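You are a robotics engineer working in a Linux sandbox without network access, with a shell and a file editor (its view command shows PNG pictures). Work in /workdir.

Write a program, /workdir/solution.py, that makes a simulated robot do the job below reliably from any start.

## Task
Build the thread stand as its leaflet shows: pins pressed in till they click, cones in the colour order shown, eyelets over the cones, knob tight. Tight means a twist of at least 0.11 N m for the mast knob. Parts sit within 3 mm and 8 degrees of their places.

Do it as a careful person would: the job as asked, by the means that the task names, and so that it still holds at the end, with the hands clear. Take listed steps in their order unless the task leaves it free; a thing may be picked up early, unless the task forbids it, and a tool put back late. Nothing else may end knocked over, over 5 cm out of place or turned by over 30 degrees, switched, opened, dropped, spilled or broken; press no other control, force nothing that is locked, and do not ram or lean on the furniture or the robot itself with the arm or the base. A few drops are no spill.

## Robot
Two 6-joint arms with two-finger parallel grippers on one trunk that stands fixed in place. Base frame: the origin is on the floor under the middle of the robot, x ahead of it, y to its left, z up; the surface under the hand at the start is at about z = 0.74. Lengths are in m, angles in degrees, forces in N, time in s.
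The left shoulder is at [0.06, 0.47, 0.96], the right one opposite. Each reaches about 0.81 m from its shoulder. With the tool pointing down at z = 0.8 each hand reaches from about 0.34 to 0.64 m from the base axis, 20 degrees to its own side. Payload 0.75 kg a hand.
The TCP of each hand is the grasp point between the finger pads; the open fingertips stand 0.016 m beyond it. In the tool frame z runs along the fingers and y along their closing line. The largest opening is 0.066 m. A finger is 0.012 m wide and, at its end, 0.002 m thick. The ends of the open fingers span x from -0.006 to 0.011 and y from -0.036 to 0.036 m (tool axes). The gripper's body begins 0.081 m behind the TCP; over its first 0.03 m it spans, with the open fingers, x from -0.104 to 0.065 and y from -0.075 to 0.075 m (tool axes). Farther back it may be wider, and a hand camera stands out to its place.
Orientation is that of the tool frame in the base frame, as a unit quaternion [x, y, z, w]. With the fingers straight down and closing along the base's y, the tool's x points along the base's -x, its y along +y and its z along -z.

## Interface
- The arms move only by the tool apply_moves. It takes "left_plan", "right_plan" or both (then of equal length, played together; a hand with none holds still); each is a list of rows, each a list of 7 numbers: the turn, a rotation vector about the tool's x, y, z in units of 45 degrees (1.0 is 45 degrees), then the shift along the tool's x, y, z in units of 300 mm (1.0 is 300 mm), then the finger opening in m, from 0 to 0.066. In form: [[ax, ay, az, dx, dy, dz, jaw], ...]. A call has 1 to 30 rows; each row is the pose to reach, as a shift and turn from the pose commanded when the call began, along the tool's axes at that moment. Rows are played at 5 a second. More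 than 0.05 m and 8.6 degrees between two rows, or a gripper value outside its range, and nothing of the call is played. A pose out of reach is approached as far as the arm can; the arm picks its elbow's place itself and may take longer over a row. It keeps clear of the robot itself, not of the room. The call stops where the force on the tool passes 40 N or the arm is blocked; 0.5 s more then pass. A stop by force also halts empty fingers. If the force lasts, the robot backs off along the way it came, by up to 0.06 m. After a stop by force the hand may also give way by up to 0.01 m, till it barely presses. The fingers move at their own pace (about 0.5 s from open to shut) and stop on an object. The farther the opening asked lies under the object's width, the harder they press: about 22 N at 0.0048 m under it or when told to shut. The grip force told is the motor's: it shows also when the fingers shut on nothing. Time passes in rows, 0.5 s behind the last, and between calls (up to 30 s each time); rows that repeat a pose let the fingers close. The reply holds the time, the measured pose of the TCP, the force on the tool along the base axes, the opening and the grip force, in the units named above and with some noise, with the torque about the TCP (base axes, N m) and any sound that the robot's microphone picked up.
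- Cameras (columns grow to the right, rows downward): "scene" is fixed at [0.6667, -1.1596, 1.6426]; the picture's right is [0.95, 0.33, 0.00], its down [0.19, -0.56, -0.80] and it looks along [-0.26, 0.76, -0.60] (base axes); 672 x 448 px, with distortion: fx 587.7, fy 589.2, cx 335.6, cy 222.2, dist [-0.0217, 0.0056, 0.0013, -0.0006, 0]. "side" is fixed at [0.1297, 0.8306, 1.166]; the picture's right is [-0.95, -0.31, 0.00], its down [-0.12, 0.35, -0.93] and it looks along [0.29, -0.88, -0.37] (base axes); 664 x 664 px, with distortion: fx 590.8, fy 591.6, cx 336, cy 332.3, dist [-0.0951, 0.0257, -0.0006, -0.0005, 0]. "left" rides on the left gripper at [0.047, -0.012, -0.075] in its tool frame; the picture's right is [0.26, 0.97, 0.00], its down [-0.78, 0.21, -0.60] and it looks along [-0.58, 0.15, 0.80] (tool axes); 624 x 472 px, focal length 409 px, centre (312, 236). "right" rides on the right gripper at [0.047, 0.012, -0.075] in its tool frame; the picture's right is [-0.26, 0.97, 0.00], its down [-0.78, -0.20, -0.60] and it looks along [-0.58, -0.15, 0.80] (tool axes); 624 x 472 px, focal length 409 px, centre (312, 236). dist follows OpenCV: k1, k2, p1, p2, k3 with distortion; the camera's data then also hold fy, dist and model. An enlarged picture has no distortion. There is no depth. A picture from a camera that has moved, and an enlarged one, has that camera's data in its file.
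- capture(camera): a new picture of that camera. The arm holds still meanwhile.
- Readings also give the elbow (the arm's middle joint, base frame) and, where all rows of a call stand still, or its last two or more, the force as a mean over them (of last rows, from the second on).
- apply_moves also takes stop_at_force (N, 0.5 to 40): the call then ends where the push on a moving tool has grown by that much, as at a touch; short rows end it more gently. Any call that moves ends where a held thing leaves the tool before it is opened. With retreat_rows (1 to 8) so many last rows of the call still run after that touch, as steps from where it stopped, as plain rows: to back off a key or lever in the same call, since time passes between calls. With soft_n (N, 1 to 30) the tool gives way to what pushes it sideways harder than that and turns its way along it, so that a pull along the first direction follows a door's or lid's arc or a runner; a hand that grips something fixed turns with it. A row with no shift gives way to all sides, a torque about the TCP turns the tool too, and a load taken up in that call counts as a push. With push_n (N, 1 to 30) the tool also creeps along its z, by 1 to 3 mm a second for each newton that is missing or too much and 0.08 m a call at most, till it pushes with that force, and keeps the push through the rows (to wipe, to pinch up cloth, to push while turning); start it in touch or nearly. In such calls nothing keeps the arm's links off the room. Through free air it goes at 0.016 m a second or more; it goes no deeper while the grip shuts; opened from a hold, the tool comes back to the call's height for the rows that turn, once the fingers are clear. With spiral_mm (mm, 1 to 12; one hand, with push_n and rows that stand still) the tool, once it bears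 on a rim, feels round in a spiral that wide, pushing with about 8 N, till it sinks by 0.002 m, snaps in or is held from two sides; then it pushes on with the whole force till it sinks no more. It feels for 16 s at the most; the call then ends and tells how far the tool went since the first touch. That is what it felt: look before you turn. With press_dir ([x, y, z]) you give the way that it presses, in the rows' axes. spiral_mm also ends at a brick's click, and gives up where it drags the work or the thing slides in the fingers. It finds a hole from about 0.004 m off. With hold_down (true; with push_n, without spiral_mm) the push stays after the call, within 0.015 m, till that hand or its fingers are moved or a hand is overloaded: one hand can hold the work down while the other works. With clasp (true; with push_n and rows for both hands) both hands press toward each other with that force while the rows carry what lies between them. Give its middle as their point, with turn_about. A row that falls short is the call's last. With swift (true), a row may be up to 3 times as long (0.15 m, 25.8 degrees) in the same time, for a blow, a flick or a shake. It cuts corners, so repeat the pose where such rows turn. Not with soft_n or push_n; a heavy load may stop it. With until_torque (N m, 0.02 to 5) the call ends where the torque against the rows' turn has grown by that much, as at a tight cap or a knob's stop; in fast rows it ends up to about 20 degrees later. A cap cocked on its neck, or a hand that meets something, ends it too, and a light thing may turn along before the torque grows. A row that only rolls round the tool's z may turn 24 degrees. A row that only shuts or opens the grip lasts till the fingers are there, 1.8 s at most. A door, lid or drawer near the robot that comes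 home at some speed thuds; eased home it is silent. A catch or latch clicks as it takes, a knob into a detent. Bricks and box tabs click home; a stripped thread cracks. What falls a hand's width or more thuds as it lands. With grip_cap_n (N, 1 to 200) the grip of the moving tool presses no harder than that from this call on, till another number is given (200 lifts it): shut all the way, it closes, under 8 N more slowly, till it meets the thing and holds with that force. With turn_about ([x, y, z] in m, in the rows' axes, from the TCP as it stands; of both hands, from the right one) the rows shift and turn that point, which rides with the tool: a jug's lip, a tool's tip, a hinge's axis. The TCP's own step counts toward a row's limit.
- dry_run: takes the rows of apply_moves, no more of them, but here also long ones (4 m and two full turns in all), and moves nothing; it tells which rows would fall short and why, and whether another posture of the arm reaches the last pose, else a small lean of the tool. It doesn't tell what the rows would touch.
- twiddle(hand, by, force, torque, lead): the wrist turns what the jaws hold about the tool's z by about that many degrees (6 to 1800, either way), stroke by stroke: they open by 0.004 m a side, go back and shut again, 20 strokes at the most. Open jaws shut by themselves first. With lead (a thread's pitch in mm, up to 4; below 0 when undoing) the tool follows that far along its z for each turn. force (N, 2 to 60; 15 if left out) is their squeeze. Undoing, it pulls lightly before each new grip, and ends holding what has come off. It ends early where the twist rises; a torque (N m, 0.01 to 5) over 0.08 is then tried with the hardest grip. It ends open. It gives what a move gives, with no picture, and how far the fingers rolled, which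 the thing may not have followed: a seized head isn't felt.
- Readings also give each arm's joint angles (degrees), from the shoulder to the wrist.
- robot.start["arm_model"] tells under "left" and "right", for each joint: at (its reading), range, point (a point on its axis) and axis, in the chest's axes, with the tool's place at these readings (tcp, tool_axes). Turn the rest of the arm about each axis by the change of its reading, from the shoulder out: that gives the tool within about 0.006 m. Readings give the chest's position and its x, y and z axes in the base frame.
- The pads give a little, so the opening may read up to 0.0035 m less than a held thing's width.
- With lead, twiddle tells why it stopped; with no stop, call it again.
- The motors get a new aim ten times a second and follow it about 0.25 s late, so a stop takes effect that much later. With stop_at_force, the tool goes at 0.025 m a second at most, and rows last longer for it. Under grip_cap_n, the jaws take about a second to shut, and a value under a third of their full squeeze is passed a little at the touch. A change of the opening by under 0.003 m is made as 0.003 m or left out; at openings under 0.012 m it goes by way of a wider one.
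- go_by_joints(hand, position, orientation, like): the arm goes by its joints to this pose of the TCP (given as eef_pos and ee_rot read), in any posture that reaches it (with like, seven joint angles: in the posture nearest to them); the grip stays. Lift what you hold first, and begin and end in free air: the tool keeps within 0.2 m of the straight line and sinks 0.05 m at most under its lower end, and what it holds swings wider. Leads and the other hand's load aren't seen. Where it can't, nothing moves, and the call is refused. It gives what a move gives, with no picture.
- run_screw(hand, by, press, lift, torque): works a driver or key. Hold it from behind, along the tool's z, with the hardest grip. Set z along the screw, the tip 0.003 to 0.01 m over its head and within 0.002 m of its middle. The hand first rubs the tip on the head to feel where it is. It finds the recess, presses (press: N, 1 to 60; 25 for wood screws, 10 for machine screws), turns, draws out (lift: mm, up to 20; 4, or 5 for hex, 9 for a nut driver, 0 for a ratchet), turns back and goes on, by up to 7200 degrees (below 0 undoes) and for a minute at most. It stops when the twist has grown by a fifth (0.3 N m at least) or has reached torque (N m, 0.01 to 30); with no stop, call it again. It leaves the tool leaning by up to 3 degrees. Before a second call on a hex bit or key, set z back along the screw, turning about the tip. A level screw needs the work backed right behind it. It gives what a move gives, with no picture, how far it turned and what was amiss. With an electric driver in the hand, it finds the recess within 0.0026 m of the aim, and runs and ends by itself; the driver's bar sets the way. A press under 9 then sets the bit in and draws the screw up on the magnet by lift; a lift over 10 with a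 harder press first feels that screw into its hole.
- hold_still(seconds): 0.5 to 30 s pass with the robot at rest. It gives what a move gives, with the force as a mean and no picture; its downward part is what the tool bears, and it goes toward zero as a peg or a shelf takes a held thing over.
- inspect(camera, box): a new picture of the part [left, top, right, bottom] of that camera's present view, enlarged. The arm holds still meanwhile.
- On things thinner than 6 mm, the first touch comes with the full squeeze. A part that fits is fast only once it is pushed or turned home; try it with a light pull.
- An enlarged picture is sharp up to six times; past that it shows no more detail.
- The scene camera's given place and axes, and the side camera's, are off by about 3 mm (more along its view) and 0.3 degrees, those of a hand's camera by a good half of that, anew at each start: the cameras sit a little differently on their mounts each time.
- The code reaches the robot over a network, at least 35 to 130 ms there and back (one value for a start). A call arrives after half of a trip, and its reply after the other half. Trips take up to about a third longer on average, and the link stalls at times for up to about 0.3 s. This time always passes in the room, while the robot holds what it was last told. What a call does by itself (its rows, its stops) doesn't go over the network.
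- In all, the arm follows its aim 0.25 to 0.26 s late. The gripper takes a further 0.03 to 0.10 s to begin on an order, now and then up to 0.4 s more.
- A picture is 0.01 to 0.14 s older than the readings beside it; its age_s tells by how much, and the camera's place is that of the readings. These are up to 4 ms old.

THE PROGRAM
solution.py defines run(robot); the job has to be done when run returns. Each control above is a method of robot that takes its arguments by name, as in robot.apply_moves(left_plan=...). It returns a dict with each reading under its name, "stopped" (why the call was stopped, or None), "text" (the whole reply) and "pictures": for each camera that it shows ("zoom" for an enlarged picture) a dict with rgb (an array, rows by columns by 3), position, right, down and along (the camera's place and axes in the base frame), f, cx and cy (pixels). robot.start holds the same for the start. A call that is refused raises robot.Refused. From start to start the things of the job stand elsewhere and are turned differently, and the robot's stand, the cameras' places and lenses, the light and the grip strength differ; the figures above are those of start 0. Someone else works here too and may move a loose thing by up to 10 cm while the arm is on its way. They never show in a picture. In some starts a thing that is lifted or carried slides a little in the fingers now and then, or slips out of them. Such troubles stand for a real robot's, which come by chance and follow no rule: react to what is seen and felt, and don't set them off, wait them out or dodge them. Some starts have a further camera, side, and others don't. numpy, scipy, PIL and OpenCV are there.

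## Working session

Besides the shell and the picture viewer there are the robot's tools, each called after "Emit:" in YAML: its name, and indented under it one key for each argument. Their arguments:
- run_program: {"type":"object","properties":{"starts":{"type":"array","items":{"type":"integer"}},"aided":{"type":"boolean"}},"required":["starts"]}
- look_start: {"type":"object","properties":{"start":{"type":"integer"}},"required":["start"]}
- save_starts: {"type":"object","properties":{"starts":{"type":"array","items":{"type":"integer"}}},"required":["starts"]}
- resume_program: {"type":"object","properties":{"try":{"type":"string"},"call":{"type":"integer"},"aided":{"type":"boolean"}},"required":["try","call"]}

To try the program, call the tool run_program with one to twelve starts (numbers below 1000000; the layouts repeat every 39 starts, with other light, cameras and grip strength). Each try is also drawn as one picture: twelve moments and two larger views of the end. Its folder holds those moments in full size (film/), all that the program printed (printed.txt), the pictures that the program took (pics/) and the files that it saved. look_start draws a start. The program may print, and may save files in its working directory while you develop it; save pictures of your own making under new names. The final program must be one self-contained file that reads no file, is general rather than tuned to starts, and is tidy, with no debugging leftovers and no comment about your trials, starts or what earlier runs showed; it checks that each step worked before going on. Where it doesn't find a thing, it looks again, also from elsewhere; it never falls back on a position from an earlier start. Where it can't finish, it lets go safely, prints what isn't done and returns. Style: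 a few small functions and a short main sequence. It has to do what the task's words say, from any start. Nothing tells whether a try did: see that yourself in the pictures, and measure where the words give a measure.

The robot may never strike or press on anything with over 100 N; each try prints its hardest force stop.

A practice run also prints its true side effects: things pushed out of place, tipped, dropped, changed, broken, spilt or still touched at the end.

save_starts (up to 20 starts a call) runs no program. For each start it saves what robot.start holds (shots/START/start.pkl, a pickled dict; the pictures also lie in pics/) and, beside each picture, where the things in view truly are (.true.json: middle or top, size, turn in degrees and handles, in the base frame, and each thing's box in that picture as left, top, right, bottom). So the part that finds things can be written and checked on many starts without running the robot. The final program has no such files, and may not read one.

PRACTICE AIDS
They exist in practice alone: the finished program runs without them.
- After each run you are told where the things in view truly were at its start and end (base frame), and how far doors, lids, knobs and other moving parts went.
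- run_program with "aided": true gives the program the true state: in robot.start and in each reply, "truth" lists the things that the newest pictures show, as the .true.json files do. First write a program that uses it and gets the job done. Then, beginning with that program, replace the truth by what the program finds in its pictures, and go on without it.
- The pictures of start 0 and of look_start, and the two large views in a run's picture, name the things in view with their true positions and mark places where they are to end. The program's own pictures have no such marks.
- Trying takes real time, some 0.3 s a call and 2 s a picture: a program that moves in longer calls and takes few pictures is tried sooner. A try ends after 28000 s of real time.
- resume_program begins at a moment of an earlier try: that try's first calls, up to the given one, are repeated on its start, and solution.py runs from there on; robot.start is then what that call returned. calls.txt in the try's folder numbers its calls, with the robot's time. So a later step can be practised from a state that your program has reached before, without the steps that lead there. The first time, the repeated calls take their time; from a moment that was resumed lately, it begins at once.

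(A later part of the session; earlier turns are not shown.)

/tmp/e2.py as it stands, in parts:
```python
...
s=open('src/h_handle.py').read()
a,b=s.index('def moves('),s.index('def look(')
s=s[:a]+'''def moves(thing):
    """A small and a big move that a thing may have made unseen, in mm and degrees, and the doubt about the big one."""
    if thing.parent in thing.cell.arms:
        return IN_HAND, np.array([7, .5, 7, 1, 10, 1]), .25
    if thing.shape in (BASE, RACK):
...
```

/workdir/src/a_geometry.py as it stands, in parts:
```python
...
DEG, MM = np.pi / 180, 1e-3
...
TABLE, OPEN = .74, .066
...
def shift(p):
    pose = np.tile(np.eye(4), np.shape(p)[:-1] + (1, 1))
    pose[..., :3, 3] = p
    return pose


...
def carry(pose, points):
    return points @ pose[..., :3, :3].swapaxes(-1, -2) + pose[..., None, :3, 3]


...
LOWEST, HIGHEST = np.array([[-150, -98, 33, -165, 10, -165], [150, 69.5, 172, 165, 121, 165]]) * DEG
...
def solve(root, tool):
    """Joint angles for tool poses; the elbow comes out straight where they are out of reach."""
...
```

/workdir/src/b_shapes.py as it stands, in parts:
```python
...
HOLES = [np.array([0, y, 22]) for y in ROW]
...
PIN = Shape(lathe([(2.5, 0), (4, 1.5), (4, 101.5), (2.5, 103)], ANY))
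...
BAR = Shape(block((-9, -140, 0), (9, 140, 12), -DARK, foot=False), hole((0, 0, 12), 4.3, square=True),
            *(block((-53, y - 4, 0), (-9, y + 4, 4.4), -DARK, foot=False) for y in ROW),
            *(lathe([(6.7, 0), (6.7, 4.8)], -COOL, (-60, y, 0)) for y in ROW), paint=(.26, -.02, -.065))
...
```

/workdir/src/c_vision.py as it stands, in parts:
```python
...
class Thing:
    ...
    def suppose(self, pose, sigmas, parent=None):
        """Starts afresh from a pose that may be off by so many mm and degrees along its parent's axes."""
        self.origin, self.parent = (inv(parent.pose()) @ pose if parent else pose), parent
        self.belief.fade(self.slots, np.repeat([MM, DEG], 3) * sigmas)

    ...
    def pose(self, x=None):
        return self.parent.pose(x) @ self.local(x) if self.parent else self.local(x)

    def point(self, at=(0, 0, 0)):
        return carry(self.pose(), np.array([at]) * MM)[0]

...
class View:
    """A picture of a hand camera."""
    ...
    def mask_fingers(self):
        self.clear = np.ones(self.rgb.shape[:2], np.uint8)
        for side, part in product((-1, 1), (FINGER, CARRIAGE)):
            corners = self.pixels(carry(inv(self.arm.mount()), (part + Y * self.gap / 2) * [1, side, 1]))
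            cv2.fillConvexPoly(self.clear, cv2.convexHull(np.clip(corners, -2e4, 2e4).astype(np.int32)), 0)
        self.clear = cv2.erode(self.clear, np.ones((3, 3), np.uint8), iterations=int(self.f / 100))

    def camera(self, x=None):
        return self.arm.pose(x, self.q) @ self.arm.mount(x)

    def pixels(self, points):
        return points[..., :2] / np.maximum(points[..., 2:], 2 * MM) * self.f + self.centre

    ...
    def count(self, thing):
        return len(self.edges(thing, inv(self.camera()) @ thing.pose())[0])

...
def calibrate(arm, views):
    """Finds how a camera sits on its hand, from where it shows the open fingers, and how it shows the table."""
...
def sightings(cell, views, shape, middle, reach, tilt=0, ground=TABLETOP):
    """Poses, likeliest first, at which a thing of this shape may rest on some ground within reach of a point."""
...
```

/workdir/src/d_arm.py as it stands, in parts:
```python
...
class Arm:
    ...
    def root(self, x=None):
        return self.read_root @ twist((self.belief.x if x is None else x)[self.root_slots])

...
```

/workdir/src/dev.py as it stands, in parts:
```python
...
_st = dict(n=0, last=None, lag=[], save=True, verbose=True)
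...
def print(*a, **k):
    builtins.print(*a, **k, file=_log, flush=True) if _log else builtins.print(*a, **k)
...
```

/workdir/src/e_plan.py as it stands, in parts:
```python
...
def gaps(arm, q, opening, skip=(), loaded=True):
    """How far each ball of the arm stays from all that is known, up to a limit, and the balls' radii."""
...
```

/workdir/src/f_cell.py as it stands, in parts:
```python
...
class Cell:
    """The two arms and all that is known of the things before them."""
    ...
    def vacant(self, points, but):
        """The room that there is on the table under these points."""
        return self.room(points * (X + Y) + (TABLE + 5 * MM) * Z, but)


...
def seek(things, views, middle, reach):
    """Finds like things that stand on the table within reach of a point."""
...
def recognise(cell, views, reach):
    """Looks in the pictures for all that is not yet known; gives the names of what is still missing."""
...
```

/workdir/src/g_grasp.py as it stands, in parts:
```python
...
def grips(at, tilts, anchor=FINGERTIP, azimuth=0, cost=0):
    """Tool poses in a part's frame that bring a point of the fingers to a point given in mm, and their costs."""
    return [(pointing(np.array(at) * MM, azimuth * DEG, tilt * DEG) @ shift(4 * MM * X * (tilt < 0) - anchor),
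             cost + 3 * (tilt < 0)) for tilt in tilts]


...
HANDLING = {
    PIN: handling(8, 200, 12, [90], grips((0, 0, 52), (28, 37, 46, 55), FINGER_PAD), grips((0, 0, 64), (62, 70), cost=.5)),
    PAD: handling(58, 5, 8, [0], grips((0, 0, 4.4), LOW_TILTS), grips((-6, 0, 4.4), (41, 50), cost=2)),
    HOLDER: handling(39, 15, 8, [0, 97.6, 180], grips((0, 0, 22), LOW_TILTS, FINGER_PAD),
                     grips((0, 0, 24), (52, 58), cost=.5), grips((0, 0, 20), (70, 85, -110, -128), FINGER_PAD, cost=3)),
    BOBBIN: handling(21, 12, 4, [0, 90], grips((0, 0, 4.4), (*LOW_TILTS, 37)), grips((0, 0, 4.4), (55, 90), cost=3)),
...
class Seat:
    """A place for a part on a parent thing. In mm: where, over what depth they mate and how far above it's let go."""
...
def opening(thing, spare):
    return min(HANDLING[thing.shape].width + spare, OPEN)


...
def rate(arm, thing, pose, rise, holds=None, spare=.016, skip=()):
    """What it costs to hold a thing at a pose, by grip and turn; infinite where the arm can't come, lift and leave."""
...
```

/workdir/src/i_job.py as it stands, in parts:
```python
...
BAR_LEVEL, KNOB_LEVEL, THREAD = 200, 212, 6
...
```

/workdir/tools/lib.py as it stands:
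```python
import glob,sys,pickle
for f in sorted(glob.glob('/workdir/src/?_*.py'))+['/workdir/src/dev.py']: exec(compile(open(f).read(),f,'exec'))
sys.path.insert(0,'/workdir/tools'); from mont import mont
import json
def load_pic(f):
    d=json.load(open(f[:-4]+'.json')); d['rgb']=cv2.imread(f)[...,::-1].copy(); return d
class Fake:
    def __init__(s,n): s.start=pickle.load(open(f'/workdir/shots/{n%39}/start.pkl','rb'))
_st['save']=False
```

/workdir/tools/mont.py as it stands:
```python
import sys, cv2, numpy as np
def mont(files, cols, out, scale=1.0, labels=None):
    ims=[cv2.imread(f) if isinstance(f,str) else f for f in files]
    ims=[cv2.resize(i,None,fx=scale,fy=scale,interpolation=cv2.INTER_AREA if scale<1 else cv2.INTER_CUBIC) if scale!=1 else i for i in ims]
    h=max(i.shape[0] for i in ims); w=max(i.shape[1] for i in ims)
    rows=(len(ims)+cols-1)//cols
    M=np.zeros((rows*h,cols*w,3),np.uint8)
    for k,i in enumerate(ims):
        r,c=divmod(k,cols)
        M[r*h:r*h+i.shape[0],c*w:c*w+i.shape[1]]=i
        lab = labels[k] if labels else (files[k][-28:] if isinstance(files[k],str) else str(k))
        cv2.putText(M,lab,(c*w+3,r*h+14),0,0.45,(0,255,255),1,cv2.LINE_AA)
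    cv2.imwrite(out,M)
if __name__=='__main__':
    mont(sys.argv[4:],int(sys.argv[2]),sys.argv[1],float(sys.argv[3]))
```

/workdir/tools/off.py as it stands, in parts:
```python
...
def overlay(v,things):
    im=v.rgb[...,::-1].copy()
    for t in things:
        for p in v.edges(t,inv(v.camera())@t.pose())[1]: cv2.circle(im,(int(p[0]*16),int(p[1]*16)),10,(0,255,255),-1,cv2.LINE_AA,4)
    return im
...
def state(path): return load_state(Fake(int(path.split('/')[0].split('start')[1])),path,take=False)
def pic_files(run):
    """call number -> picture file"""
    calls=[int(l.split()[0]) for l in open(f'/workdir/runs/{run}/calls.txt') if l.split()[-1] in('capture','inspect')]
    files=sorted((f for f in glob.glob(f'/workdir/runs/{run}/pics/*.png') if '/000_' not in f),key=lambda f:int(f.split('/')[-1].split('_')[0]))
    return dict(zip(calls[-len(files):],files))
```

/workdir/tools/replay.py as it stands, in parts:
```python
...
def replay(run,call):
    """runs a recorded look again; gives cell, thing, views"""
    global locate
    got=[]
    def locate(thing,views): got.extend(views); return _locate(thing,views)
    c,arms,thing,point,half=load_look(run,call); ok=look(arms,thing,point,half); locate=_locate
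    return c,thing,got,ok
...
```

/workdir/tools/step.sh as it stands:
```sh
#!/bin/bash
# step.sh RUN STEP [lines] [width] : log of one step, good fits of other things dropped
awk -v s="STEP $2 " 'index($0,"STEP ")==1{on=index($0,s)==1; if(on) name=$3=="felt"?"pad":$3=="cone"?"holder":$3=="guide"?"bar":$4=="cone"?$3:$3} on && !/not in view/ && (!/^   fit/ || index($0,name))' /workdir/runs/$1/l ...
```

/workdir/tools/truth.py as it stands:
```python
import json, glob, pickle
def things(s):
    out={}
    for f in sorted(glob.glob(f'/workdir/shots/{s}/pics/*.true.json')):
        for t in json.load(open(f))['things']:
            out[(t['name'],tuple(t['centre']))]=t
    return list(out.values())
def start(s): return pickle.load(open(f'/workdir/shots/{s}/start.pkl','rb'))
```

View /workdir/view/a.png

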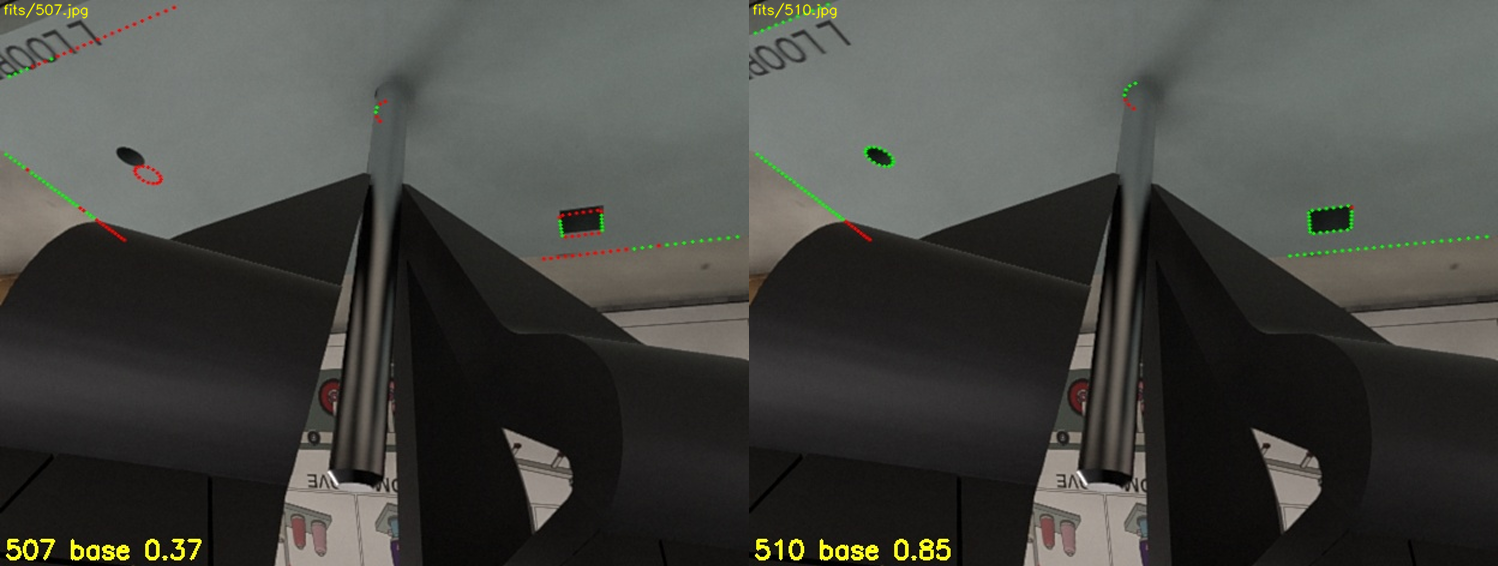

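```bash
cd /workdir/runs/046_start28; cat pics/109_left.json | tr -d ' \n' | cut -c1-500; echo; cat pics/116_left.json | tr -d ' \n' | cut -c1-500; echo; cd /workdir; cat > /tmp/t8.py <<'EOF'
exec(open('/workdir/tools/replay.py').read())
c=state('046_start28/mishap511'); a=c.arms[0]; v=View(a,load_pic('runs/046_start28/pics/116_left.png'))
print(v.camera()); print(a.pose(None,v.q)); print(c.base.point(HOLES[2]), v.pixels(carry(inv(v.camera()),c.base.point(HOLES[2])[None])))
T=a.pose(None,v.q)@inv(HANDLING[PIN].grips[0]); print(T, v.pixels(carry(inv(v.camera()),T[None,:3,3])))
EOF
python /tmp/t8.py; cat tools/replay.py
```

```text
{"position":[0.4533,0.089,0.8989],"right":[0.3816,0.9185,-0.1033],"down":[0.4364,-0.0805,0.8961],"along":[0.8148,-0.3871,-0.4316],"f":408.7,"cx":312.0,"cy":236.0,"age_s":0.026}

{"position":[0.4618,0.0778,0.8619],"right":[0.3754,0.923,-0.0838],"down":[0.4914,-0.1215,0.8624],"along":[0.7859,-0.365,-0.4992],"f":408.7,"cx":312.0,"cy":236.0,"age_s":0.05}

[[ 0.383  0.498  0.778  0.459]
 [ 0.917 -0.105 -0.385  0.079]
 [-0.11   0.861 -0.497  0.862]
 [ 0.     0.     0.     1.   ]]
[[-0.737  0.594  0.323  0.529]
 [ 0.541  0.805 -0.246  0.045]
 [-0.406 -0.006 -0.914  0.811]
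 [ 0.     0.     0.     1.   ]]
[0.532 0.041 0.762] [[325.316  81.606]]
[[ 0.802  0.594  0.06   0.526]
 [-0.593  0.805 -0.037  0.047]
 [-0.07  -0.006  0.997  0.754]
 [ 0.     0.     0.     1.   ]] [[339.639  39.669]]
exec(open('/workdir/tools/off.py').read())
from scipy.optimize import least_squares
class Replay:
    def __init__(s,run,call): s.files=pic_files(run); s.n=call; s.start=Fake(int(run.split('start')[1])).start
    def pic(s,name): s.n+=1; return {'pictures':{name:load_pic(s.files[s.n])}}
    def capture(s,camera): return s.pic(camera)
    def inspect(s,camera,box): return s.pic('zoom')
def load_look(run,call):
    u=_U(open(f'/workdir/runs/{run}/looks/{call}','rb')); u.robot=Replay(run,call); return u.load()
_locate=locate
def replay(run,call):
    """runs a recorded look again; gives cell, thing, views"""
    global locate
    got=[]
    def locate(thing,views): got.extend(views); return _locate(thing,views)
    c,arms,thing,point,half=load_look(run,call); ok=look(arms,thing,point,half); locate=_locate
    return c,thing,got,ok
def looks(run,name): return [int(l.split()[1]) for l in open(f'/workdir/runs/{run}/log.txt') if l.startswith('   LOOK') and name in l]
def residuals(view,thing,reach=None):
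    pose=inv(view.camera())@thing.pose(); place,uv,normal,tint=view.edges(thing,pose)
    scale=norm(carry(pose,place),axis=1)/view.f/MM
    miss,sure=nearest_edges(view,uv,normal,tint,reach or int(max(4,1.5/scale.mean())))
    return place/MM,miss*scale,sure
def profile_fit(cases,knots,top,hole_r=0):
    """cases: (thing,views). Linear fit of radial changes at knots (mm), of the top's height and the hole's radius, with a free pose per case."""
    rows,rhs,ws=[],[],[]; n=len(knots)+2
    for i,(t,views) in enumerate(cases):
        for v in views:
            pose=inv(v.camera())@t.pose(); place,uv,normal,tint=v.edges(t,pose)
            if len(uv)<12: continue
            scale=norm(carry(pose,place),axis=1)/v.f/MM; miss,sure=nearest_edges(v,uv,normal,tint,int(max(3,1.3/scale.mean())))
            P=place/MM; rad=unit(place*[1,1,0]); inner=norm(P[:,:2],axis=1)<hole_r
            rate=lambda d:((v.pixels(carry(pose,place+1e-5*d))-uv)*normal).sum(1)*100*scale
            A=np.zeros((len(P),n+6*len(cases)))
            for k in range(len(knots)): A[:,k]=rate(rad)*np.interp(P[:,2],knots,np.eye(len(knots))[k])*~inner
            A[:,n-2]=rate(Z+0*rad)*(P[:,2]>top-.1); A[:,n-1]=rate(rad)*inner
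            for k in range(3): A[:,n+6*i+k]=rate(np.eye(3)[k]+0*rad); A[:,n+6*i+3+k]=rate(np.cross(np.eye(3)[k],P)*DEG)
            rows.append(A); rhs.append(miss*scale); ws.append(sure/np.hypot(.5*scale,.08))
    A,b,w=map(np.concatenate,(rows,rhs,ws)); x=np.zeros(A.shape[1])
    for s in (1,.6,.3,.2,.2):
        W=w/(1+((b-A@x)/s)**2); H=(A*W[:,None]).T@(A*W[:,None])+np.eye(len(x))*.3; x=np.linalg.solve(H,(A*W[:,None]).T@(b*W))
    print('dr',dict(zip(knots,x[:n-2].round(2))),'top',x[n-2].round(2),'hole',x[n-1].round(2),'sd',np.sqrt(np.diag(inv(H)))[:n].round(2),'rms',np.median(abs(b-A@x)).round(3))
    print('poses',x[n:].reshape(-1,6)[:,:3].round(1).tolist())
```

```bash
cd /workdir; tools/step.sh 046_start11 9 600 200 | grep -v "fit " | grep -v "locate base" | grep -v "locate rack" | head -30; echo; tools/step.sh 046_start11 20 600 200 | grep -v "fit " | grep -v "locate base" | grep -v "locate rack" | head -30
```

```text
STEP 9 pad cpu 134 wall 1017
PLAN pad at [771. -335. 740.] right cost 3.9 tilt 50 off 0 goal [0. 0. 18.]
 LOOK 403 pad
 locate pad [0.92 0.87] own [0.1 1.7 -0.2 -0. 0.2 -0.1]
634.4 r settle p [756.8 -333.7 766.6] err [-0.7 -2.1 -3.6] [-0.3 0.5 -0.3] F [-7.9 -2.3 3.2] gap 0.0642 0.2 
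636.0 r settle p [758.7 -331.5 770.2] err [1.3 0.1 0.1] [0.4 -0.3 -0.] F [-6.2 -2.4 3.7] gap 0.0642 0.0 
637.4 r lower 1.2 p [757.4 -330.9 758.8] err [0. 0.7 1.2] [0. -0.4 0.3] F [-4.6 -2.1 3.8] gap 0.0642 0.0 
639.3 r STOPPED p [758.4 -331.1 759.3] F [-4.59 -2.15 2.74] gap 0.0424 0.0 stopped in row 1 (right hand): the held thing left the tool; the commanded pose is now the measured one {'stopped in row 1 (r
639.3 r gripped p [758.4 -331.1 759.3] F [-4.59 -2.15 2.74] gap 0.0424 0.0 stopped in row 1 (right hand): the held thing left the tool; the commanded pose is now the measured one {'stopped in row 1 (r
 watch left merit 2.66 az 179 el 6 dist 0.17
 LOOK 412 pad
 locate pad [0.54 0. 0.54 0.] own [-6.5 -0.1 -0.6 -0.5 -5. -0.9]
 locate pad [0.51 0. 0. 0.] own [-9.9 0. -3.9 0.1 3.2 0.1]
 locate pad [0. 0.54 0. 0.59] own [2.7 0.1 -2.7 -0.1 19.5 -0.]
 where pad [1.2 6.3 120.4] lean [-0.9 -5.3] yaw 105.2 own [-6.5 -0.1 -0.6 -0.5 -5. -0.9]
658.0 r settle p [498.6 -112.6 876.5] err [0.3 -0.6 0.9] [0.3 -0.4 -0.3] F [0.3 0.3 2.2] gap 0.0 25.7 
 LOOK 417 pad
 locate pad [0.43 0. 0.44 0.] own [-7.5 -0. -0.6 -1. 5. -1.2]
 locate pad [0.46 0. 0. 0.] own [18.5 0.1 -3. -0.1 -15.8 0.5]
 locate pad [0. 0. 0. 0.42] own [16.9 0.3 -2.7 -0.2 -17.5 -0.9]
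 where pad [0.5 -0.5 100.5] lean [-2.6 9.4] yaw 104.2 own [-7.5 -0. -0.6 -1. 5. -1.2]
662.8 r settle p [499.1 -112.9 872.2] err [0.1 0.8 -0.6] [-0.4 0. 0.3] F [0.2 -0.3 2.9] gap 0.0 26.3 
 LOOK 422 pad
 locate pad [0. 0. 0. 0.] own [-7.5 -0. -0.6 -1. 5. -1.2]
 locate pad [0.45 0. 0.48 0.] own [-33.2 -1.2 -5.2 -3.8 4.3 -0.9]
 locate pad [0.52 0. 0.59 0.] own [-14.1 -2.2 20.6 -2.8 -5.6 -2.7]
 where pad [-2.6 22.9 93.6] lean [2.6 -9.8] yaw 106.6 own [-14.1 -2.2 20.6 -2.8 -5.6 -2.7]
667.4 r settle p [498.4 -131.3 885.8] err [-0.8 0.8 0.2] [-0. -0. 0.2] F [0. 0. 2.6] gap 0.0 26.0 
 LOOK 427 pad
 locate pad [0.47 0. 0. 0.] own [-7.6 -2.3 26.7 -2.6 -13.6 -2.5]

STEP 20 guide bar cpu 352 wall 2211
PLAN guide bar at [375. 343. 740.] left cost 2.0 tilt 48 off 31 goal [0. 0. 200.]
 LOOK 867 guide bar
 locate guide bar [0.77 0.66] own [-1.5 -2.8 0.5 0. 0.1 -4.]
1447.3 l settle p [373. 375. 771.3] err [-0.6 0.3 0.] [-0.3 0.2 0.2] F [-3.3 -0.5 2.6] gap 0.0342 0.0 
1448.7 l lower 0.8 p [373.9 375.8 759.6] err [0.4 1. 0.8] [0.1 -0.4 0.2] F [-2.9 -0.5 2.5] gap 0.0342 0.1 
1449.7 l gripped p [375. 375.4 759.4] F [-3.65 0.07 3.36] gap 0.017 33.0 
1460.8 l STOPPED p [438.2 321.6 900.2] F [1.3 -0.6 -0.4] gap 0.0 24.3 stopped in row 5 (left hand): the held thing left the tool; the commanded pose is now the measured one {'stopped in row 5 (left ha
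Trying again: the guide bar slipped out.
1460.8 l MISHAP guide bar p [438.2 321.6 900.2] F [1.3 -0.6 -0.4] gap 0.0 24.3 stopped in row 5 (left hand): the held thing left the tool; the commanded pose is now the measured one {'stopped in row 5
 believed [438. 290. 882.] text: time_s: 1460.8 left_eef_pos: [0.4323, 0.3205, 0.8975] left_ee_rot: [0.656, 0.638, -0.287, 0.281] left_contact_force: [1.3, -0.6, -0.4] left_moment: [-0.08, 0.02, 0.03]
 truth [('guide bar', [0.381, 0.342, 0.746], [0.28, 0.076, 0.012], -91.0)]
STATE mishap2438 call 875
 adopt guide bar [(-0.25, [0, 0]), (-0.5, [0, 0])]
 sightings [[0.751, 0.415, 0.34, -0.035], [0.311, 0.349, 0.213, -0.603], [0.258, 0.35, 0.3, -0.619], [0.253, 0.353, 0.384, -2.541], [0.23, 0.378, 0.164, 2.002], [0.222, 0.355, 0.469, -2.228], [0.205, 
 sightings [[0.086, 0.37, 0.163, 2.03], [0.07, 0.47, 0.176, 2.388], [0.067, 0.468, 0.083, 1.197], [0.057, 0.59, 0.095, 1.846], [0.055, 0.412, 0.337, 3.09], [0.053, 0.436, 0.197, 0.404], [0.053, 0.476,
 sightings []
 adopt guide bar [(2.29, [413, 340]), (-1.8, [349, 213]), (-1.5, [370, 163]), (-0.9, [468, 83])]
PLAN guide bar at [413. 340. 740.] left cost 1.8 tilt 48 off 31 goal [0. 0. 200.]
 LOOK 898 guide bar
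 locate guide bar [0.86 0.75] own [-2.7 1.4 0.8 0.1 -0. 0.8]
1504.9 l settle p [413.2 371.5 771.8] err [0.5 -1.1 0.2] [-0.1 -0.1 -0.3] F [-3.2 -2. 2.3] gap 0.034 0.2 
1506.1 l lower 1.6 p [412.9 372.4 760.7] err [0.3 -0.3 1.6] [-0. -0.2 0.1] F [-2.6 -0.7 1.9] gap 0.034 0.1 
1506.8 l lower 0.5 p [413.2 373. 759.6] err [0.5 0.3 0.5] [0. -0.2 0.1] F [-3.9 -1.1 2.2] gap 0.034 0.1 
1507.8 l gripped p [413.5 373.2 759.5] F [-2.8 -0.54 2.75] gap 0.017 32.8 
 watch right merit 2.44 az -180 el -4 dist 0.21
 LOOK 907 guide bar
 locate guide bar [0.44 0.41 0. 0.58] own [-1.2 0.4 0.3 -0.8 2.2 -0.8]
 locate guide bar [0. 0.62 0. 0.53] own [2.3 -0. -3. -2.3 -0.2 2.8]
 locate guide bar [0. 0.68 0.6 0.73] own [-0.2 0.2 0. -2.1 2.1 -0.7]
```

```bash
cd /workdir; cat > /tmp/t9.py <<'EOF'
exec(open('/workdir/tools/off.py').read())
_st.update(verbose=False,locate=False,adopt=False,plans=False)
run='046_start14'; c=Cell(Fake(14)); side={a.side:a for a in c.arms}; views=[]
for k,f in pic_files(run).items():
    h=f.split('_')[-1][:-4]
    if h in side: views.append(View(side[h],load_pic(f))); views[-1].f_=f
for v in views: v.other_hand=(np.zeros((1,3)),np.zeros(1))
for a in c.arms: calibrate(a,[v for v in views[:18] if v.arm is a])
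for v in views: v.mask_fingers()
print(len(views),recognise(c,views[:18],(.3,.6))); print([(t.name,(t.point()/MM).round()) for t in c.cones])
red=c.cones[1]; _st.update(verbose=True,adopt=True)
seek([red],views,c.base.point((30,0,0)),(.36,.78))
T=true_things(14); ims=[]
for t in T:
    if 'overlock' in t['name'] and c.vacant(np.array([t['centre']]),red)>0: red.suppose(shift([*t['centre'][:2],TABLE]),0); print(t)
for v in views:
    if v.count(red)>10: print(v.f_,v.count(red)); ims.append(overlay(v,[red]))
for k,im in enumerate(ims[:6]): cv2.imwrite(f'/tmp/m{k}.png',im)
print(c.base.point())
EOF
python /tmp/t9.py 2>&1 | cut -c1-260; python tools/mont.py view/a.png 3 .8 /tmp/m[0-5].png
```

```text
53 ['red cone']
[('pink cone', array([448., 628., 740.])), ('red cone', array([    0.,     0., -1000.])), ('purple cone', array([625., 574., 740.])), ('cream cone', array([504., 366., 740.]))]
   sightings [[0.381, 0.446, 0.63, 0.923], [0.227, 0.453, 0.609, 2.465]]
   adopt red cone []
{'name': 'overlock cone', 'centre': [0.452, 0.481, 0.795], 'size': [0.057, 0.057, 0.11], 'yaw': 44.0, 'tilt': 0, 'foot_top_z': [0.74, 0.85], 'box': [238, 394, 272, 462]}
/workdir/runs/046_start14/pics/010_left.png 21
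/workdir/runs/046_start14/pics/013_left.png 38
/workdir/runs/046_start14/pics/015_left.png 155
/workdir/runs/046_start14/pics/020_left.png 165
/workdir/runs/046_start14/pics/022_left.png 160
/workdir/runs/046_start14/pics/027_right.png 135
/workdir/runs/046_start14/pics/057_left.png 101
/workdir/runs/046_start14/pics/059_left.png 37
/workdir/runs/046_start14/pics/062_left.png 125
/workdir/runs/046_start14/pics/064_left.png 71
/workdir/runs/046_start14/pics/066_left.png 159
/workdir/runs/046_start14/pics/098_left.png 11
/workdir/runs/046_start14/pics/102_left.png 88
/workdir/runs/046_start14/pics/105_left.png 166
/workdir/runs/046_start14/pics/107_left.png 158
/workdir/runs/046_start14/pics/112_right.png 131
[0.439 0.139 0.74 ]
```

View /workdir/view/a.png

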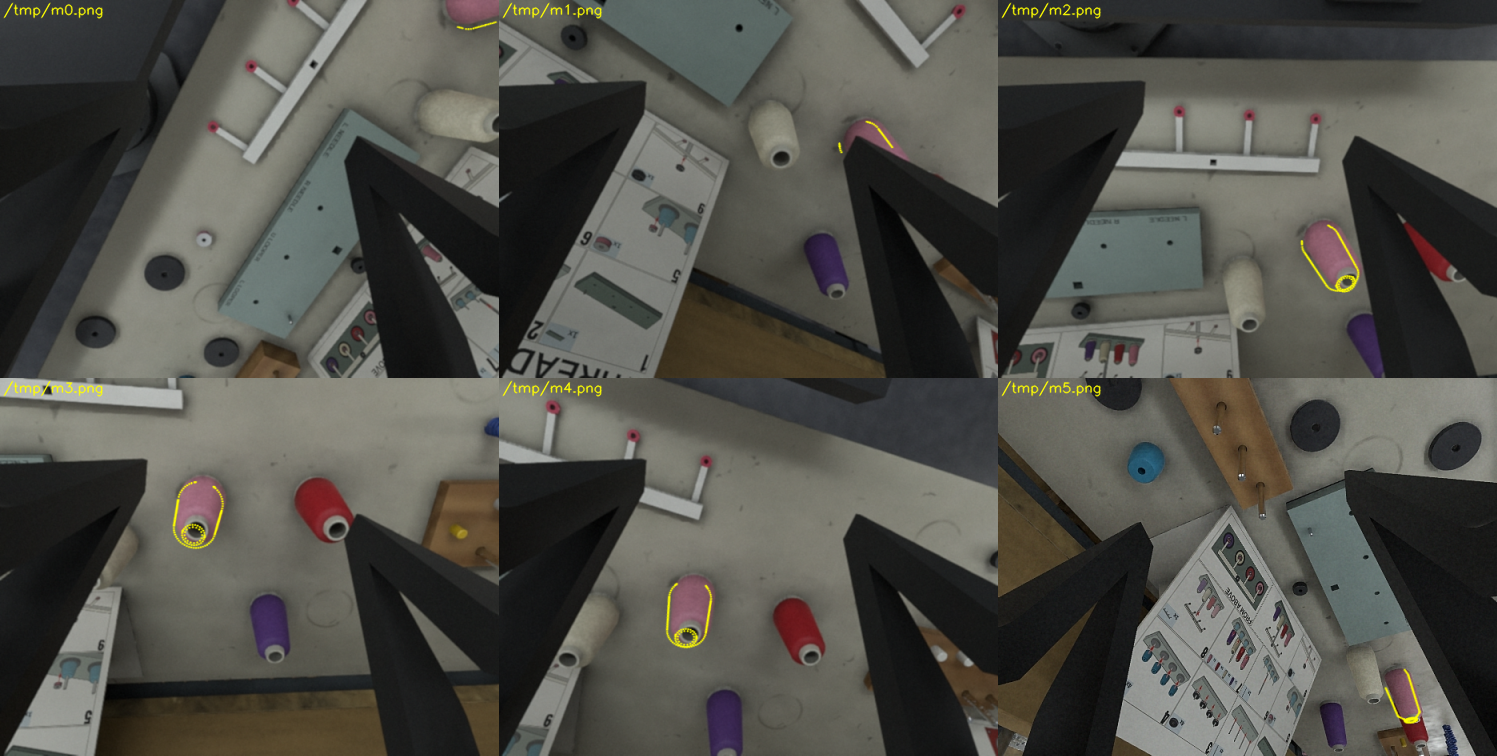

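```bash
cd /workdir; cat > /tmp/t10.py <<'EOF'
exec(open('/workdir/tools/off.py').read())
_st.update(verbose=False,locate=False,adopt=False,plans=False)
got=[]
def SIGHT(k): got.append(k)
for n in sys.argv[1:]:
    run=f'046_start{n}'; c=Cell(Fake(int(n))); side={a.side:a for a in c.arms}; views=[]
    for f in list(pic_files(run).values())[:18]:
        h=f.split('_')[-1][:-4]
        if h in side: views.append(View(side[h],load_pic(f)))
    for v in views: v.other_hand=(np.zeros((1,3)),np.zeros(1))
    for a in c.arms: calibrate(a,[v for v in views if v.arm is a])
    T=np.array([t['centre'][:2] for t in true_things(int(n)) if 'overlock' in t['name']]); out=[]
    for cone in c.cones:
        sightings(c,views,cone.shape,np.array([.5,0,0]),(.36,.78)); k=got[-1]; d=cdist(k[:,1:3],T)
        out.append(cone.name[:4]+' '+' '.join(f"{max([0,*k[d[:,j]<.025,0]]):.2f}" for j in range(4))+f" o{max([0,*k[d.min(1)>.025,0]]):.2f}")
    print(n,' | '.join(out),flush=True)
EOF
(python /tmp/t10.py 1 5 8 9 11 14 > /tmp/o0 2>&1 &  python /tmp/t10.py 16 20 23 28 36 38 > /tmp/o1 2>&1; wait); cat /tmp/o0 /tmp/o1 | cut -c1-230; grep -h "PLAN mast" runs/046*/log.txt | cut -c1-120
```

```text
1 pink 0.33 0.00 0.00 0.00 o0.11 | red  0.00 0.20 0.00 0.00 o0.17 | purp 0.00 0.00 0.00 0.32 o0.11 | crea 0.00 0.00 0.42 0.00 o0.37
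5 pink 0.25 0.00 0.00 0.00 o0.00 | red  0.00 0.29 0.00 0.00 o0.22 | purp 0.00 0.00 0.00 0.23 o0.24 | crea 0.00 0.00 0.43 0.00 o0.30
8 pink 0.00 0.00 0.00 0.00 o0.22 | red  0.00 0.00 0.00 0.00 o0.21 | purp 0.00 0.00 0.00 0.21 o0.25 | crea 0.00 0.00 0.22 0.00 o0.24
9 pink 0.37 0.00 0.00 0.00 o0.00 | red  0.00 0.26 0.00 0.00 o0.11 | purp 0.00 0.00 0.00 0.07 o0.21 | crea 0.00 0.00 0.00 0.00 o0.28
11 pink 0.24 0.00 0.00 0.00 o0.11 | red  0.00 0.23 0.00 0.00 o0.05 | purp 0.00 0.00 0.00 0.33 o0.09 | crea 0.00 0.00 0.36 0.00 o0.31
14 pink 0.41 0.00 0.00 0.00 o0.11 | red  0.00 0.26 0.00 0.00 o0.00 | purp 0.00 0.00 0.00 0.25 o0.14 | crea 0.00 0.00 0.46 0.00 o0.38
16 pink 0.20 0.00 0.00 0.00 o0.16 | red  0.00 0.28 0.00 0.00 o0.03 | purp 0.00 0.00 0.00 0.00 o0.33 | crea 0.00 0.00 0.00 0.00 o0.35
20 pink 0.19 0.00 0.00 0.00 o0.15 | red  0.00 0.24 0.00 0.00 o0.11 | purp 0.00 0.00 0.00 0.33 o0.19 | crea 0.00 0.00 0.20 0.00 o0.35
23 pink 0.42 0.00 0.00 0.00 o0.10 | red  0.00 0.27 0.00 0.00 o0.14 | purp 0.00 0.00 0.00 0.00 o0.24 | crea 0.00 0.00 0.14 0.00 o0.23
28 pink 0.06 0.00 0.00 0.00 o0.16 | red  0.00 0.34 0.00 0.00 o0.19 | purp 0.00 0.00 0.00 0.24 o0.18 | crea 0.00 0.00 0.29 0.00 o0.31
36 pink 0.39 0.00 0.00 0.00 o0.17 | red  0.00 0.23 0.00 0.00 o0.08 | purp 0.00 0.00 0.00 0.18 o0.03 | crea 0.00 0.00 0.38 0.00 o0.23
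38 pink 0.00 0.00 0.00 0.00 o0.17 | red  0.00 0.00 0.00 0.00 o0.20 | purp 0.00 0.00 0.00 0.00 o0.26 | crea 0.00 0.00 0.16 0.00 o0.35
PLAN mast at [ 579. -372.  744.] right cost 3.7 tilt 62 off 0 goal [60.  0.  4.]
PLAN mast at [ 578. -375.  744.] right cost 2.9 tilt 62 off 0 goal [60.  0.  4.]
PLAN mast at [ 545. -488.  744.] right cost 0.7 tilt 28 off 0 goal [60.  0.  4.]
PLAN mast at [ 542. -381.  744.] right cost 5.9 tilt 70 off 0 relay [ -34. -226.    6.]
PLAN mast at [ 453. -136.  744.] left cost 2.0 tilt 62 off 0 goal [60.  0.  4.]
PLAN mast at [ 527. -401.  744.] right cost 1.1 tilt 46 off 0 goal [60.  0.  4.]
PLAN mast at [ 581. -333.  744.] right cost 7.0 tilt 70 off 0 relay [ -34. -226.    6.]
PLAN mast at [ 512. -145.  746.] left cost 2.7 tilt 62 off 0 goal [60.  0.  4.]
PLAN mast at [ 584. -442.  744.] right cost 1.5 tilt 46 off 0 goal [60.  0.  4.]
PLAN mast at [534. -19. 817.] right cost 0.8  goal [60.  0.  4.]
PLAN mast at [ 560. -433.  744.] right cost 1.4 tilt 55 off 0 goal [60.  0.  4.]
PLAN mast at [ 573. -437.  744.] right cost 1.4 tilt 46 off 0 goal [60.  0.  4.]
```

```bash
cd /workdir; cat > /tmp/t11.py <<'EOF'
exec(open('/workdir/tools/off.py').read())
_st.update(verbose=False,locate=False,adopt=False,plans=False)
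c=state('046_start38/s18'); seat=Seat(c.mast,(0,0,BAR_LEVEL),24,2,.5); t=c.bar; print(seat.pose(), c.base.pose())
for arm in c.arms:
    ways=HANDLING[BAR]; tools=seat.pose(seat.drop)@ways.turns@ways.grips[:,None]; rise=.037
    stops=np.stack([shift(k*rise*Z)@tools for k in (0,.5,1)]+[tools@shift(-k*Z) for k in (.025,.05)],2)
    q=solve(arm.root(),stops); m=np.minimum(q-LOWEST,HIGHEST-q).min(2)[:,0]/DEG
    gap,r=gaps(arm,q[:,0],opening(t,.006),[t],loaded=False); g=(gap-np.minimum(.3*r-.5*MM,3*MM)).min((1,2))/MM
    for k in np.argsort(-m.min(1))[:6]: print(arm.side,k,(ways.grips[k][:3,3]/MM).round(),m[k].round(),g[k].round(1))
c=state('046_start11/s8'); t=[p for p in c.pads if not p.placed][0]; print(t.point(), c.mast.point(), [(h.point()/MM).round() for h in c.holders])
arm=c.arms[1]
for d in (0,.019):
  for skip in ([],[c.mast]):
    print(d,len(skip),rate(arm,t,shift(d*X)@t.pose(),.045,skip=skip).min(1).round(1))
EOF
python /tmp/t11.py 2>&1 | cut -c1-200
```

```text
[[ 0.999  0.035 -0.002  0.603]
 [-0.035  0.999 -0.     0.07 ]
 [ 0.002  0.001  1.     0.944]
 [ 0.     0.     0.     1.   ]] [[ 0.999  0.047 -0.     0.544]
 [-0.047  0.999 -0.     0.073]
 [ 0.     0.     1.     0.74 ]
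 [ 0.     0.     0.     1.   ]]
left 58 [-0. 73. 19.] [132.  10. -16. 118.  33.  88.] 47.0
left 0 [ 0.  2. 20.] [110.   7. -22. 154.   4.  41.] 40.2
left 2 [-0. -4. 20.] [105.   4. -22. 135.  -5.  45.] 47.0
left 1 [-0. -1. 21.] [107.   5. -22. 143.  -1.  43.] 46.4
left 4 [-0. -7. 19.] [102.   1. -22. 120. -10.  50.] 47.0
left 5 [ 0.  9. 17.] [122.   6. -22. 136.  26.  44.] 9.3
right 0 [ 0.  2. 20.] [107.   6. -22. 156.  21. 121.] 37.6
right 1 [-0. -1. 21.] [110.   6. -22. 147.  29. 119.] 45.4
right 2 [-0. -4. 20.] [112.   5. -22. 140.  35. 117.] 44.8
right 3 [-0. -6. 20.] [113.   4. -22. 133.  40. 114.] 47.0
right 4 [-0. -7. 19.] [115.   3. -22. 126.  45. 110.] 44.1
right 5 [ 0.  9. 17.] [ 99.   2. -22. 141.  -7. 116.] 47.0
[ 0.771 -0.335  0.74 ] [ 0.579 -0.375  0.744] [array([391.,  35., 741.]), array([ 333., -404.,  740.]), array([ 501., -188.,  740.]), array([ 467., -417.,  740.])]
0 0 [inf inf inf inf inf inf inf 1.5]
0 1 [inf inf inf inf 1.6 inf 1.4 1.5]
0.019 0 [inf inf inf inf inf inf inf inf]
0.019 1 [inf inf inf inf inf inf inf inf]
```

```bash
cd /workdir; tools/step.sh 046_start16 8 600 200 | grep -v "fit " | grep -v "locate base" | grep -v "locate rack" | head -12; echo; tools/step.sh 046_start36 5 600 200 | grep -v "fit " | grep -v "locate base" | grep -v "locate rack" | head -12; echo; for d in runs/043* runs/046*; do awk '/^PLAN felt/{p=$0; on=1} on&&/gripped/{match($0,/gap [0-9.]+/); print FILENAME, p, substr($0,RSTART,RLENGTH); on=0}' $d/log.txt; done | sed -E 's/runs.//; s/.log.txt PLAN felt pad at//; s/ +/ /g; s/ off.*gap/ gap/' | awk '{ if ($NF<0.05 || $(NF-2)>45 || $(NF-4)>2) print}'; python -c "
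import pickle; s=pickle.load(open('shots/0/start.pkl','rb')); print([j['range'] for j in s['arm_model']['right']['joints']] if 'joints' in s['arm_model']['right'] else s['arm_model']['right'])"
```

```text
STEP 8 pad cpu 104 wall 798
PLAN pad at [305. -316. 740.] right cost 0.2 tilt 12 off 0 goal [0. 0. 18.]
 LOOK 261 pad
 locate pad [0.84 0.82] own [0.5 -0.3 -0.3 0. 0. -0.4]
450.4 r settle p [303.1 -319.8 769.5] err [-2.1 -1.8 -2.4] [-0.2 0.2 -0.] F [1.5 0.2 2.4] gap 0.0636 0.0 
452.2 r settle p [305.1 -317.5 771.1] err [-0.1 0.5 -0.8] [-0.1 -0. 0.3] F [1. 0.1 2.] gap 0.0636 0.0 
453.6 r lower 0.8 p [305.7 -318. 760.2] err [0.5 0.1 0.8] [-0. 0. 0.3] F [-0.4 0.2 2.6] gap 0.0636 0.0 
458.2 r gripped p [305.7 -318.5 759.] F [-0.18 0.16 1.55] gap 0.0 0.0 
Trying again: the pad was missed.
458.2 r MISHAP pad p [305.7 -318.5 759.] F [-0.18 0.16 1.55] gap 0.0 0.0 
 believed [305. -316. 740.] text: time_s: 458.2 left_eef_pos: [0.2752, 0.4638, 1.0776] left_ee_rot: [-0.042, 0.988, -0.026, -0.145] left_contact_force: [1.1, -0.3, 0.1] left_mean force: [1.12, 0.07, -
 truth [('pad', [0.666, -0.323, 0.744], [0.058, 0.055, 0.008], 176.0), ('felt pad', [0.673, -0.432, 0.744], [0.058, 0.055, 0.008], -15.0), ('felt pad', [0.355, -0.248, 0.744], [0.058, 0.055, 0.008], -

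STEP 5 pad cpu 77 wall 637
PLAN pad at [263. -71. 740.] left cost 0.4 tilt 12 off 0 goal [0. 0. 18.]
 LOOK 218 pad
 locate pad [0.77 0.81] own [2.9 -0.4 -0.1 0.2 0. 0.]
337.4 l settle p [265.1 -73.6 772.3] err [2.2 -0. 0.2] [-0.3 -0.3 -0.1] F [-0.9 0.5 1.6] gap 0.066 0.0 
339.2 l settle p [264. -75.3 773.] err [1.2 -1.7 0.9] [-0.3 -0.2 0.3] F [-0.1 -2. 2.6] gap 0.066 0.0 
340.9 l settle p [263.9 -74.3 772.3] err [1.1 -0.7 0.2] [0.2 0.3 -0.] F [0.3 -2.9 1.6] gap 0.066 0.0 
342.1 l lower 1.1 p [264.2 -73.2 760.6] err [1.4 0.4 1.1] [0.1 0.1 -0.1] F [1.6 -2. 0.4] gap 0.066 0.0 
346.7 l gripped p [264.5 -71.6 756.8] F [0.39 0.07 1.21] gap 0.0002 0.0 
Trying again: the pad was missed.
346.7 l MISHAP pad p [264.5 -71.6 756.8] F [0.39 0.07 1.21] gap 0.0002 0.0 
 believed [264. -71. 740.] text: time_s: 346.7 left_eef_pos: [0.2692, -0.0802, 0.7561] left_ee_rot: [0.839, 0.534, -0.068, 0.079] left_contact_force: [1.5, -3.3, 0.9] left_mean force: [0.39, 0.07, 1.2

043_start11 [ 389. -140. 740.] right cost 0.4 tilt 24 gap 0.0496
043_start11 [ 666. -268. 740.] right cost 3.8 tilt 24 gap 0.0494
043_start11 [ 772. -334. 740.] right cost 4.0 tilt 50 gap 0.0
043_start16 [ 682. -428. 740.] right cost 0.7 tilt 33 gap 0.0486
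043_start20 [ 334. -197. 740.] right cost 1.4 tilt 48 gap 0.0526
043_start20 [ 675. -360. 739.] right cost 0.5 tilt 24 gap 0.0496
043_start23 [ 410. -279. 740.] right cost 3.5 tilt 12 gap 0.0517
043_start28 [ 395. -220. 740.] right cost 3.5 tilt 12 gap 0.0526
043_start36 [ 369. -307. 740.] right cost 1.7 tilt 48 gap 0.0508
043_start38 [ 364. -210. 740.] right cost 0.9 tilt 41 gap 0.0496
043_start38 [ 477. -167. 740.] right cost 3.5 tilt 12 gap 0.052
046_start1 [ 457. -189. 740.] right cost 3.5 tilt 12 gap 0.0522
046_start11 [ 665. -268. 740.] right cost 3.8 tilt 24 gap 0.0494
046_start11 [ 771. -335. 740.] right cost 3.9 tilt 50 gap 0.0424
046_start16 [ 305. -316. 740.] right cost 0.2 tilt 12 gap 0.0
046_start23 [ 409. -281. 740.] right cost 3.6 tilt 12 gap 0.0529
046_start36 [263. -71. 740.] left cost 0.4 tilt 12 gap 0.0002
046_start36 [ 369. -305. 740.] right cost 1.8 tilt 48 gap 0.052
046_start38 [ 478. -167. 740.] right cost 3.5 tilt 12 gap 0.051
046_start5 [ 336. -372. 740.] right cost 1.6 tilt 48 gap 0.0554
046_start8 [ 472. -421. 740.] right cost 1.4 tilt 48 gap 0.0524
046_start9 [388. -72. 740.] left cost 0.5 tilt 24 gap 0.0491
{'at': [-1.75, -11.54, 0.0, 98.47, 0.02, 94.14, -1.74], 'range': [[-175.0, 175.0], [-104.0, 70.0], [0.0, 0.0], [2.0, 178.0], [-175.0, 175.0], [-105.0, 126.0], [-175.0, 175.0]], 'point': [[0.06, -0.47, -0.0481], [0.06, -0.47, 0.0], [0.06, -0.47, 0.0], [0.0583, -0.4699, 0.3058], [0.2579, -0.4761, 0.3166], [0.3577, -0.4791, 0.3219], [0.3558, -0.479, 0.2172]], 'axis': [[0.0, 0.0, 1.0], [0.0306, 0.9995, 0.0], [0.0, 0.0, 0.0], [0.0306, 0.9995, 0.0], [0.9981, -0.0305, 0.0536], [0.0306, 0.9995, 0.0004], [-0.0187, 0.0009, -0.9998]], 'slides': [False, False, False, False, False, False, False], 'tcp': [0.3541, -0.4789, 0.1222], 'tool_axes': [[-0.9998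, 0.001, 0.0179], [0.001, 1.0, 0.0009], [-0.0179, 0.0009, -0.9998]]}
```

```bash
cd /workdir; for d in runs/043* runs/046*; do awk '/^PLAN guide/{p=$0; on=1} on&&/where guide/{print FILENAME, p, $0; on=0}' $d/log.txt | head -2; done | sed -E 's/runs.//; s/.log.txt PLAN guide bar at//; s/ +/ /g; s/(goal|relay) \[[^]]*\] where guide bar/\1/; s/ sd \[[^]]*\]//' | cut -c1-200
```

```text
043_start11 [375. 343. 740.] left cost 2.0 tilt 48 off 31 goal [-0.8 -2.7 34.2] lean [ 0.2 -0.3] yaw -2.7 own [-0. 1.2 -0.1 0.5 -0.2 0. ]
043_start16 [331. 199. 740.] left cost 4.5 tilt 41 off 72 goal [-1.2 0.7 37.2] lean [-0.7 -0.7] yaw 0.3 own [-0.3 0.6 -2.6 -0.7 0.4 0.3]
043_start20 [358. 279. 740.] left cost 3.5 tilt 48 off 73 goal [-1. -7.5 32.1] lean [-0.5 -4.8] yaw -2.0 own [-0.6 1.2 1.3 0.1 3.9 0.1]
043_start36 [301. 292. 740.] left cost 1.2 tilt 33 off 4 goal [-3.7 0.3 34.2] lean [-0. 0.2] yaw 1.5 own [-0.1 -0.2 0.6 -0.1 0.1 -0. ]
043_start9 [407. 253. 740.] left cost 3.6 tilt 48 off 73 goal [-0.9 3.9 38. ] lean [-0.4 -0.3] yaw -0.7 own [ 0.5 -1. -1.5 -0.1 0.3 0.1]
043_start9 [550. -14. 947.] right cost 3.1 tilt 48 off -73 goal [-1.5 0.1 36.8] lean [-0.6 0.3] yaw -1.1 own [ 0.1 0.7 0.5 0.5 -0. -0.1]
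046_start1 [369. 309. 740.] left cost 1.5 tilt 48 off 7 goal [-2.6 1.9 40.4] lean [-1.1 0.4] yaw -0.7 own [ 0.5 -0.2 -3.6 -0.2 -0.8 0.7]
046_start11 [413. 340. 740.] left cost 1.8 tilt 48 off 31 goal [ 0. -2.9 37.4] lean [ 0.3 -2.7] yaw -1.0 own [-1.2 0.4 0.3 -0.8 2.2 -0.8]
046_start16 [331. 198. 740.] left cost 4.6 tilt 41 off 72 goal [-1.2 3.5 36.7] lean [-0. -0.3] yaw -0.5 own [ 1.5 1.3 -2.2 -0.1 0.3 -0.5]
046_start23 [329. 348. 740.] left cost 1.0 tilt 41 off 6 goal [ 0.7 4.2 40.8] lean [-0.8 -0.1] yaw 2.2 own [ 2.8 0.9 -2.1 -0.1 -0. 0.1]
046_start36 [301. 295. 740.] left cost 1.2 tilt 33 off 4 goal [-1.1 3.7 38.6] lean [-0.3 0.2] yaw 0.7 own [-0.1 0.2 -0.4 0.2 0.1 -0.1]
046_start38 [415. 349. 740.] left cost 53.2 tilt 12 off 2 relay [-1.1 0.9 15.4] lean [-0.5 -0. ] yaw 0.1 own [-1.5 0.5 0.2 0.4 0.2 0.1]
046_start38 [450. 280. 740.] left cost 53.2 tilt 12 off 2 relay [ 0.9 1.9 15.6] lean [-0.5 -0.3] yaw -0.8 own [-2. 0.2 1. 0.4 -0.4 0.2]
046_start5 [343. 222. 740.] left cost 4.0 tilt 41 off 72 goal [ 2.2 6.8 31.7] lean [-0.1 -0.9] yaw -0.1 own [ 1. -0. -3.8 -1.2 0.2 -0.4]
046_start8 [307. 237. 740.] left cost 4.6 tilt 12 off -2 relay [-2.6 1.9 18.3] lean [-0.2 -0.8] yaw 0.2 own [ 0.2 -1.1 -2.9 -0.4 0.8 -0.2]
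046_start8 [352. -20. 739.] right cost 2.0 tilt 48 off -31 goal [-0.6 -2. 35.7] lean [ 0.5 -0. ] yaw 1.8 own [ 1.1 -0.3 -0.6 -0.2 -0.2 0.4]
046_start9 [407. 253. 740.] left cost 3.4 tilt 48 off 73 goal [-2.9 -0.6 38.7] lean [-0.1 -0.2] yaw 1.0 own [-1.7 0.3 -0.2 -0.3 0.4 -0.3]
```

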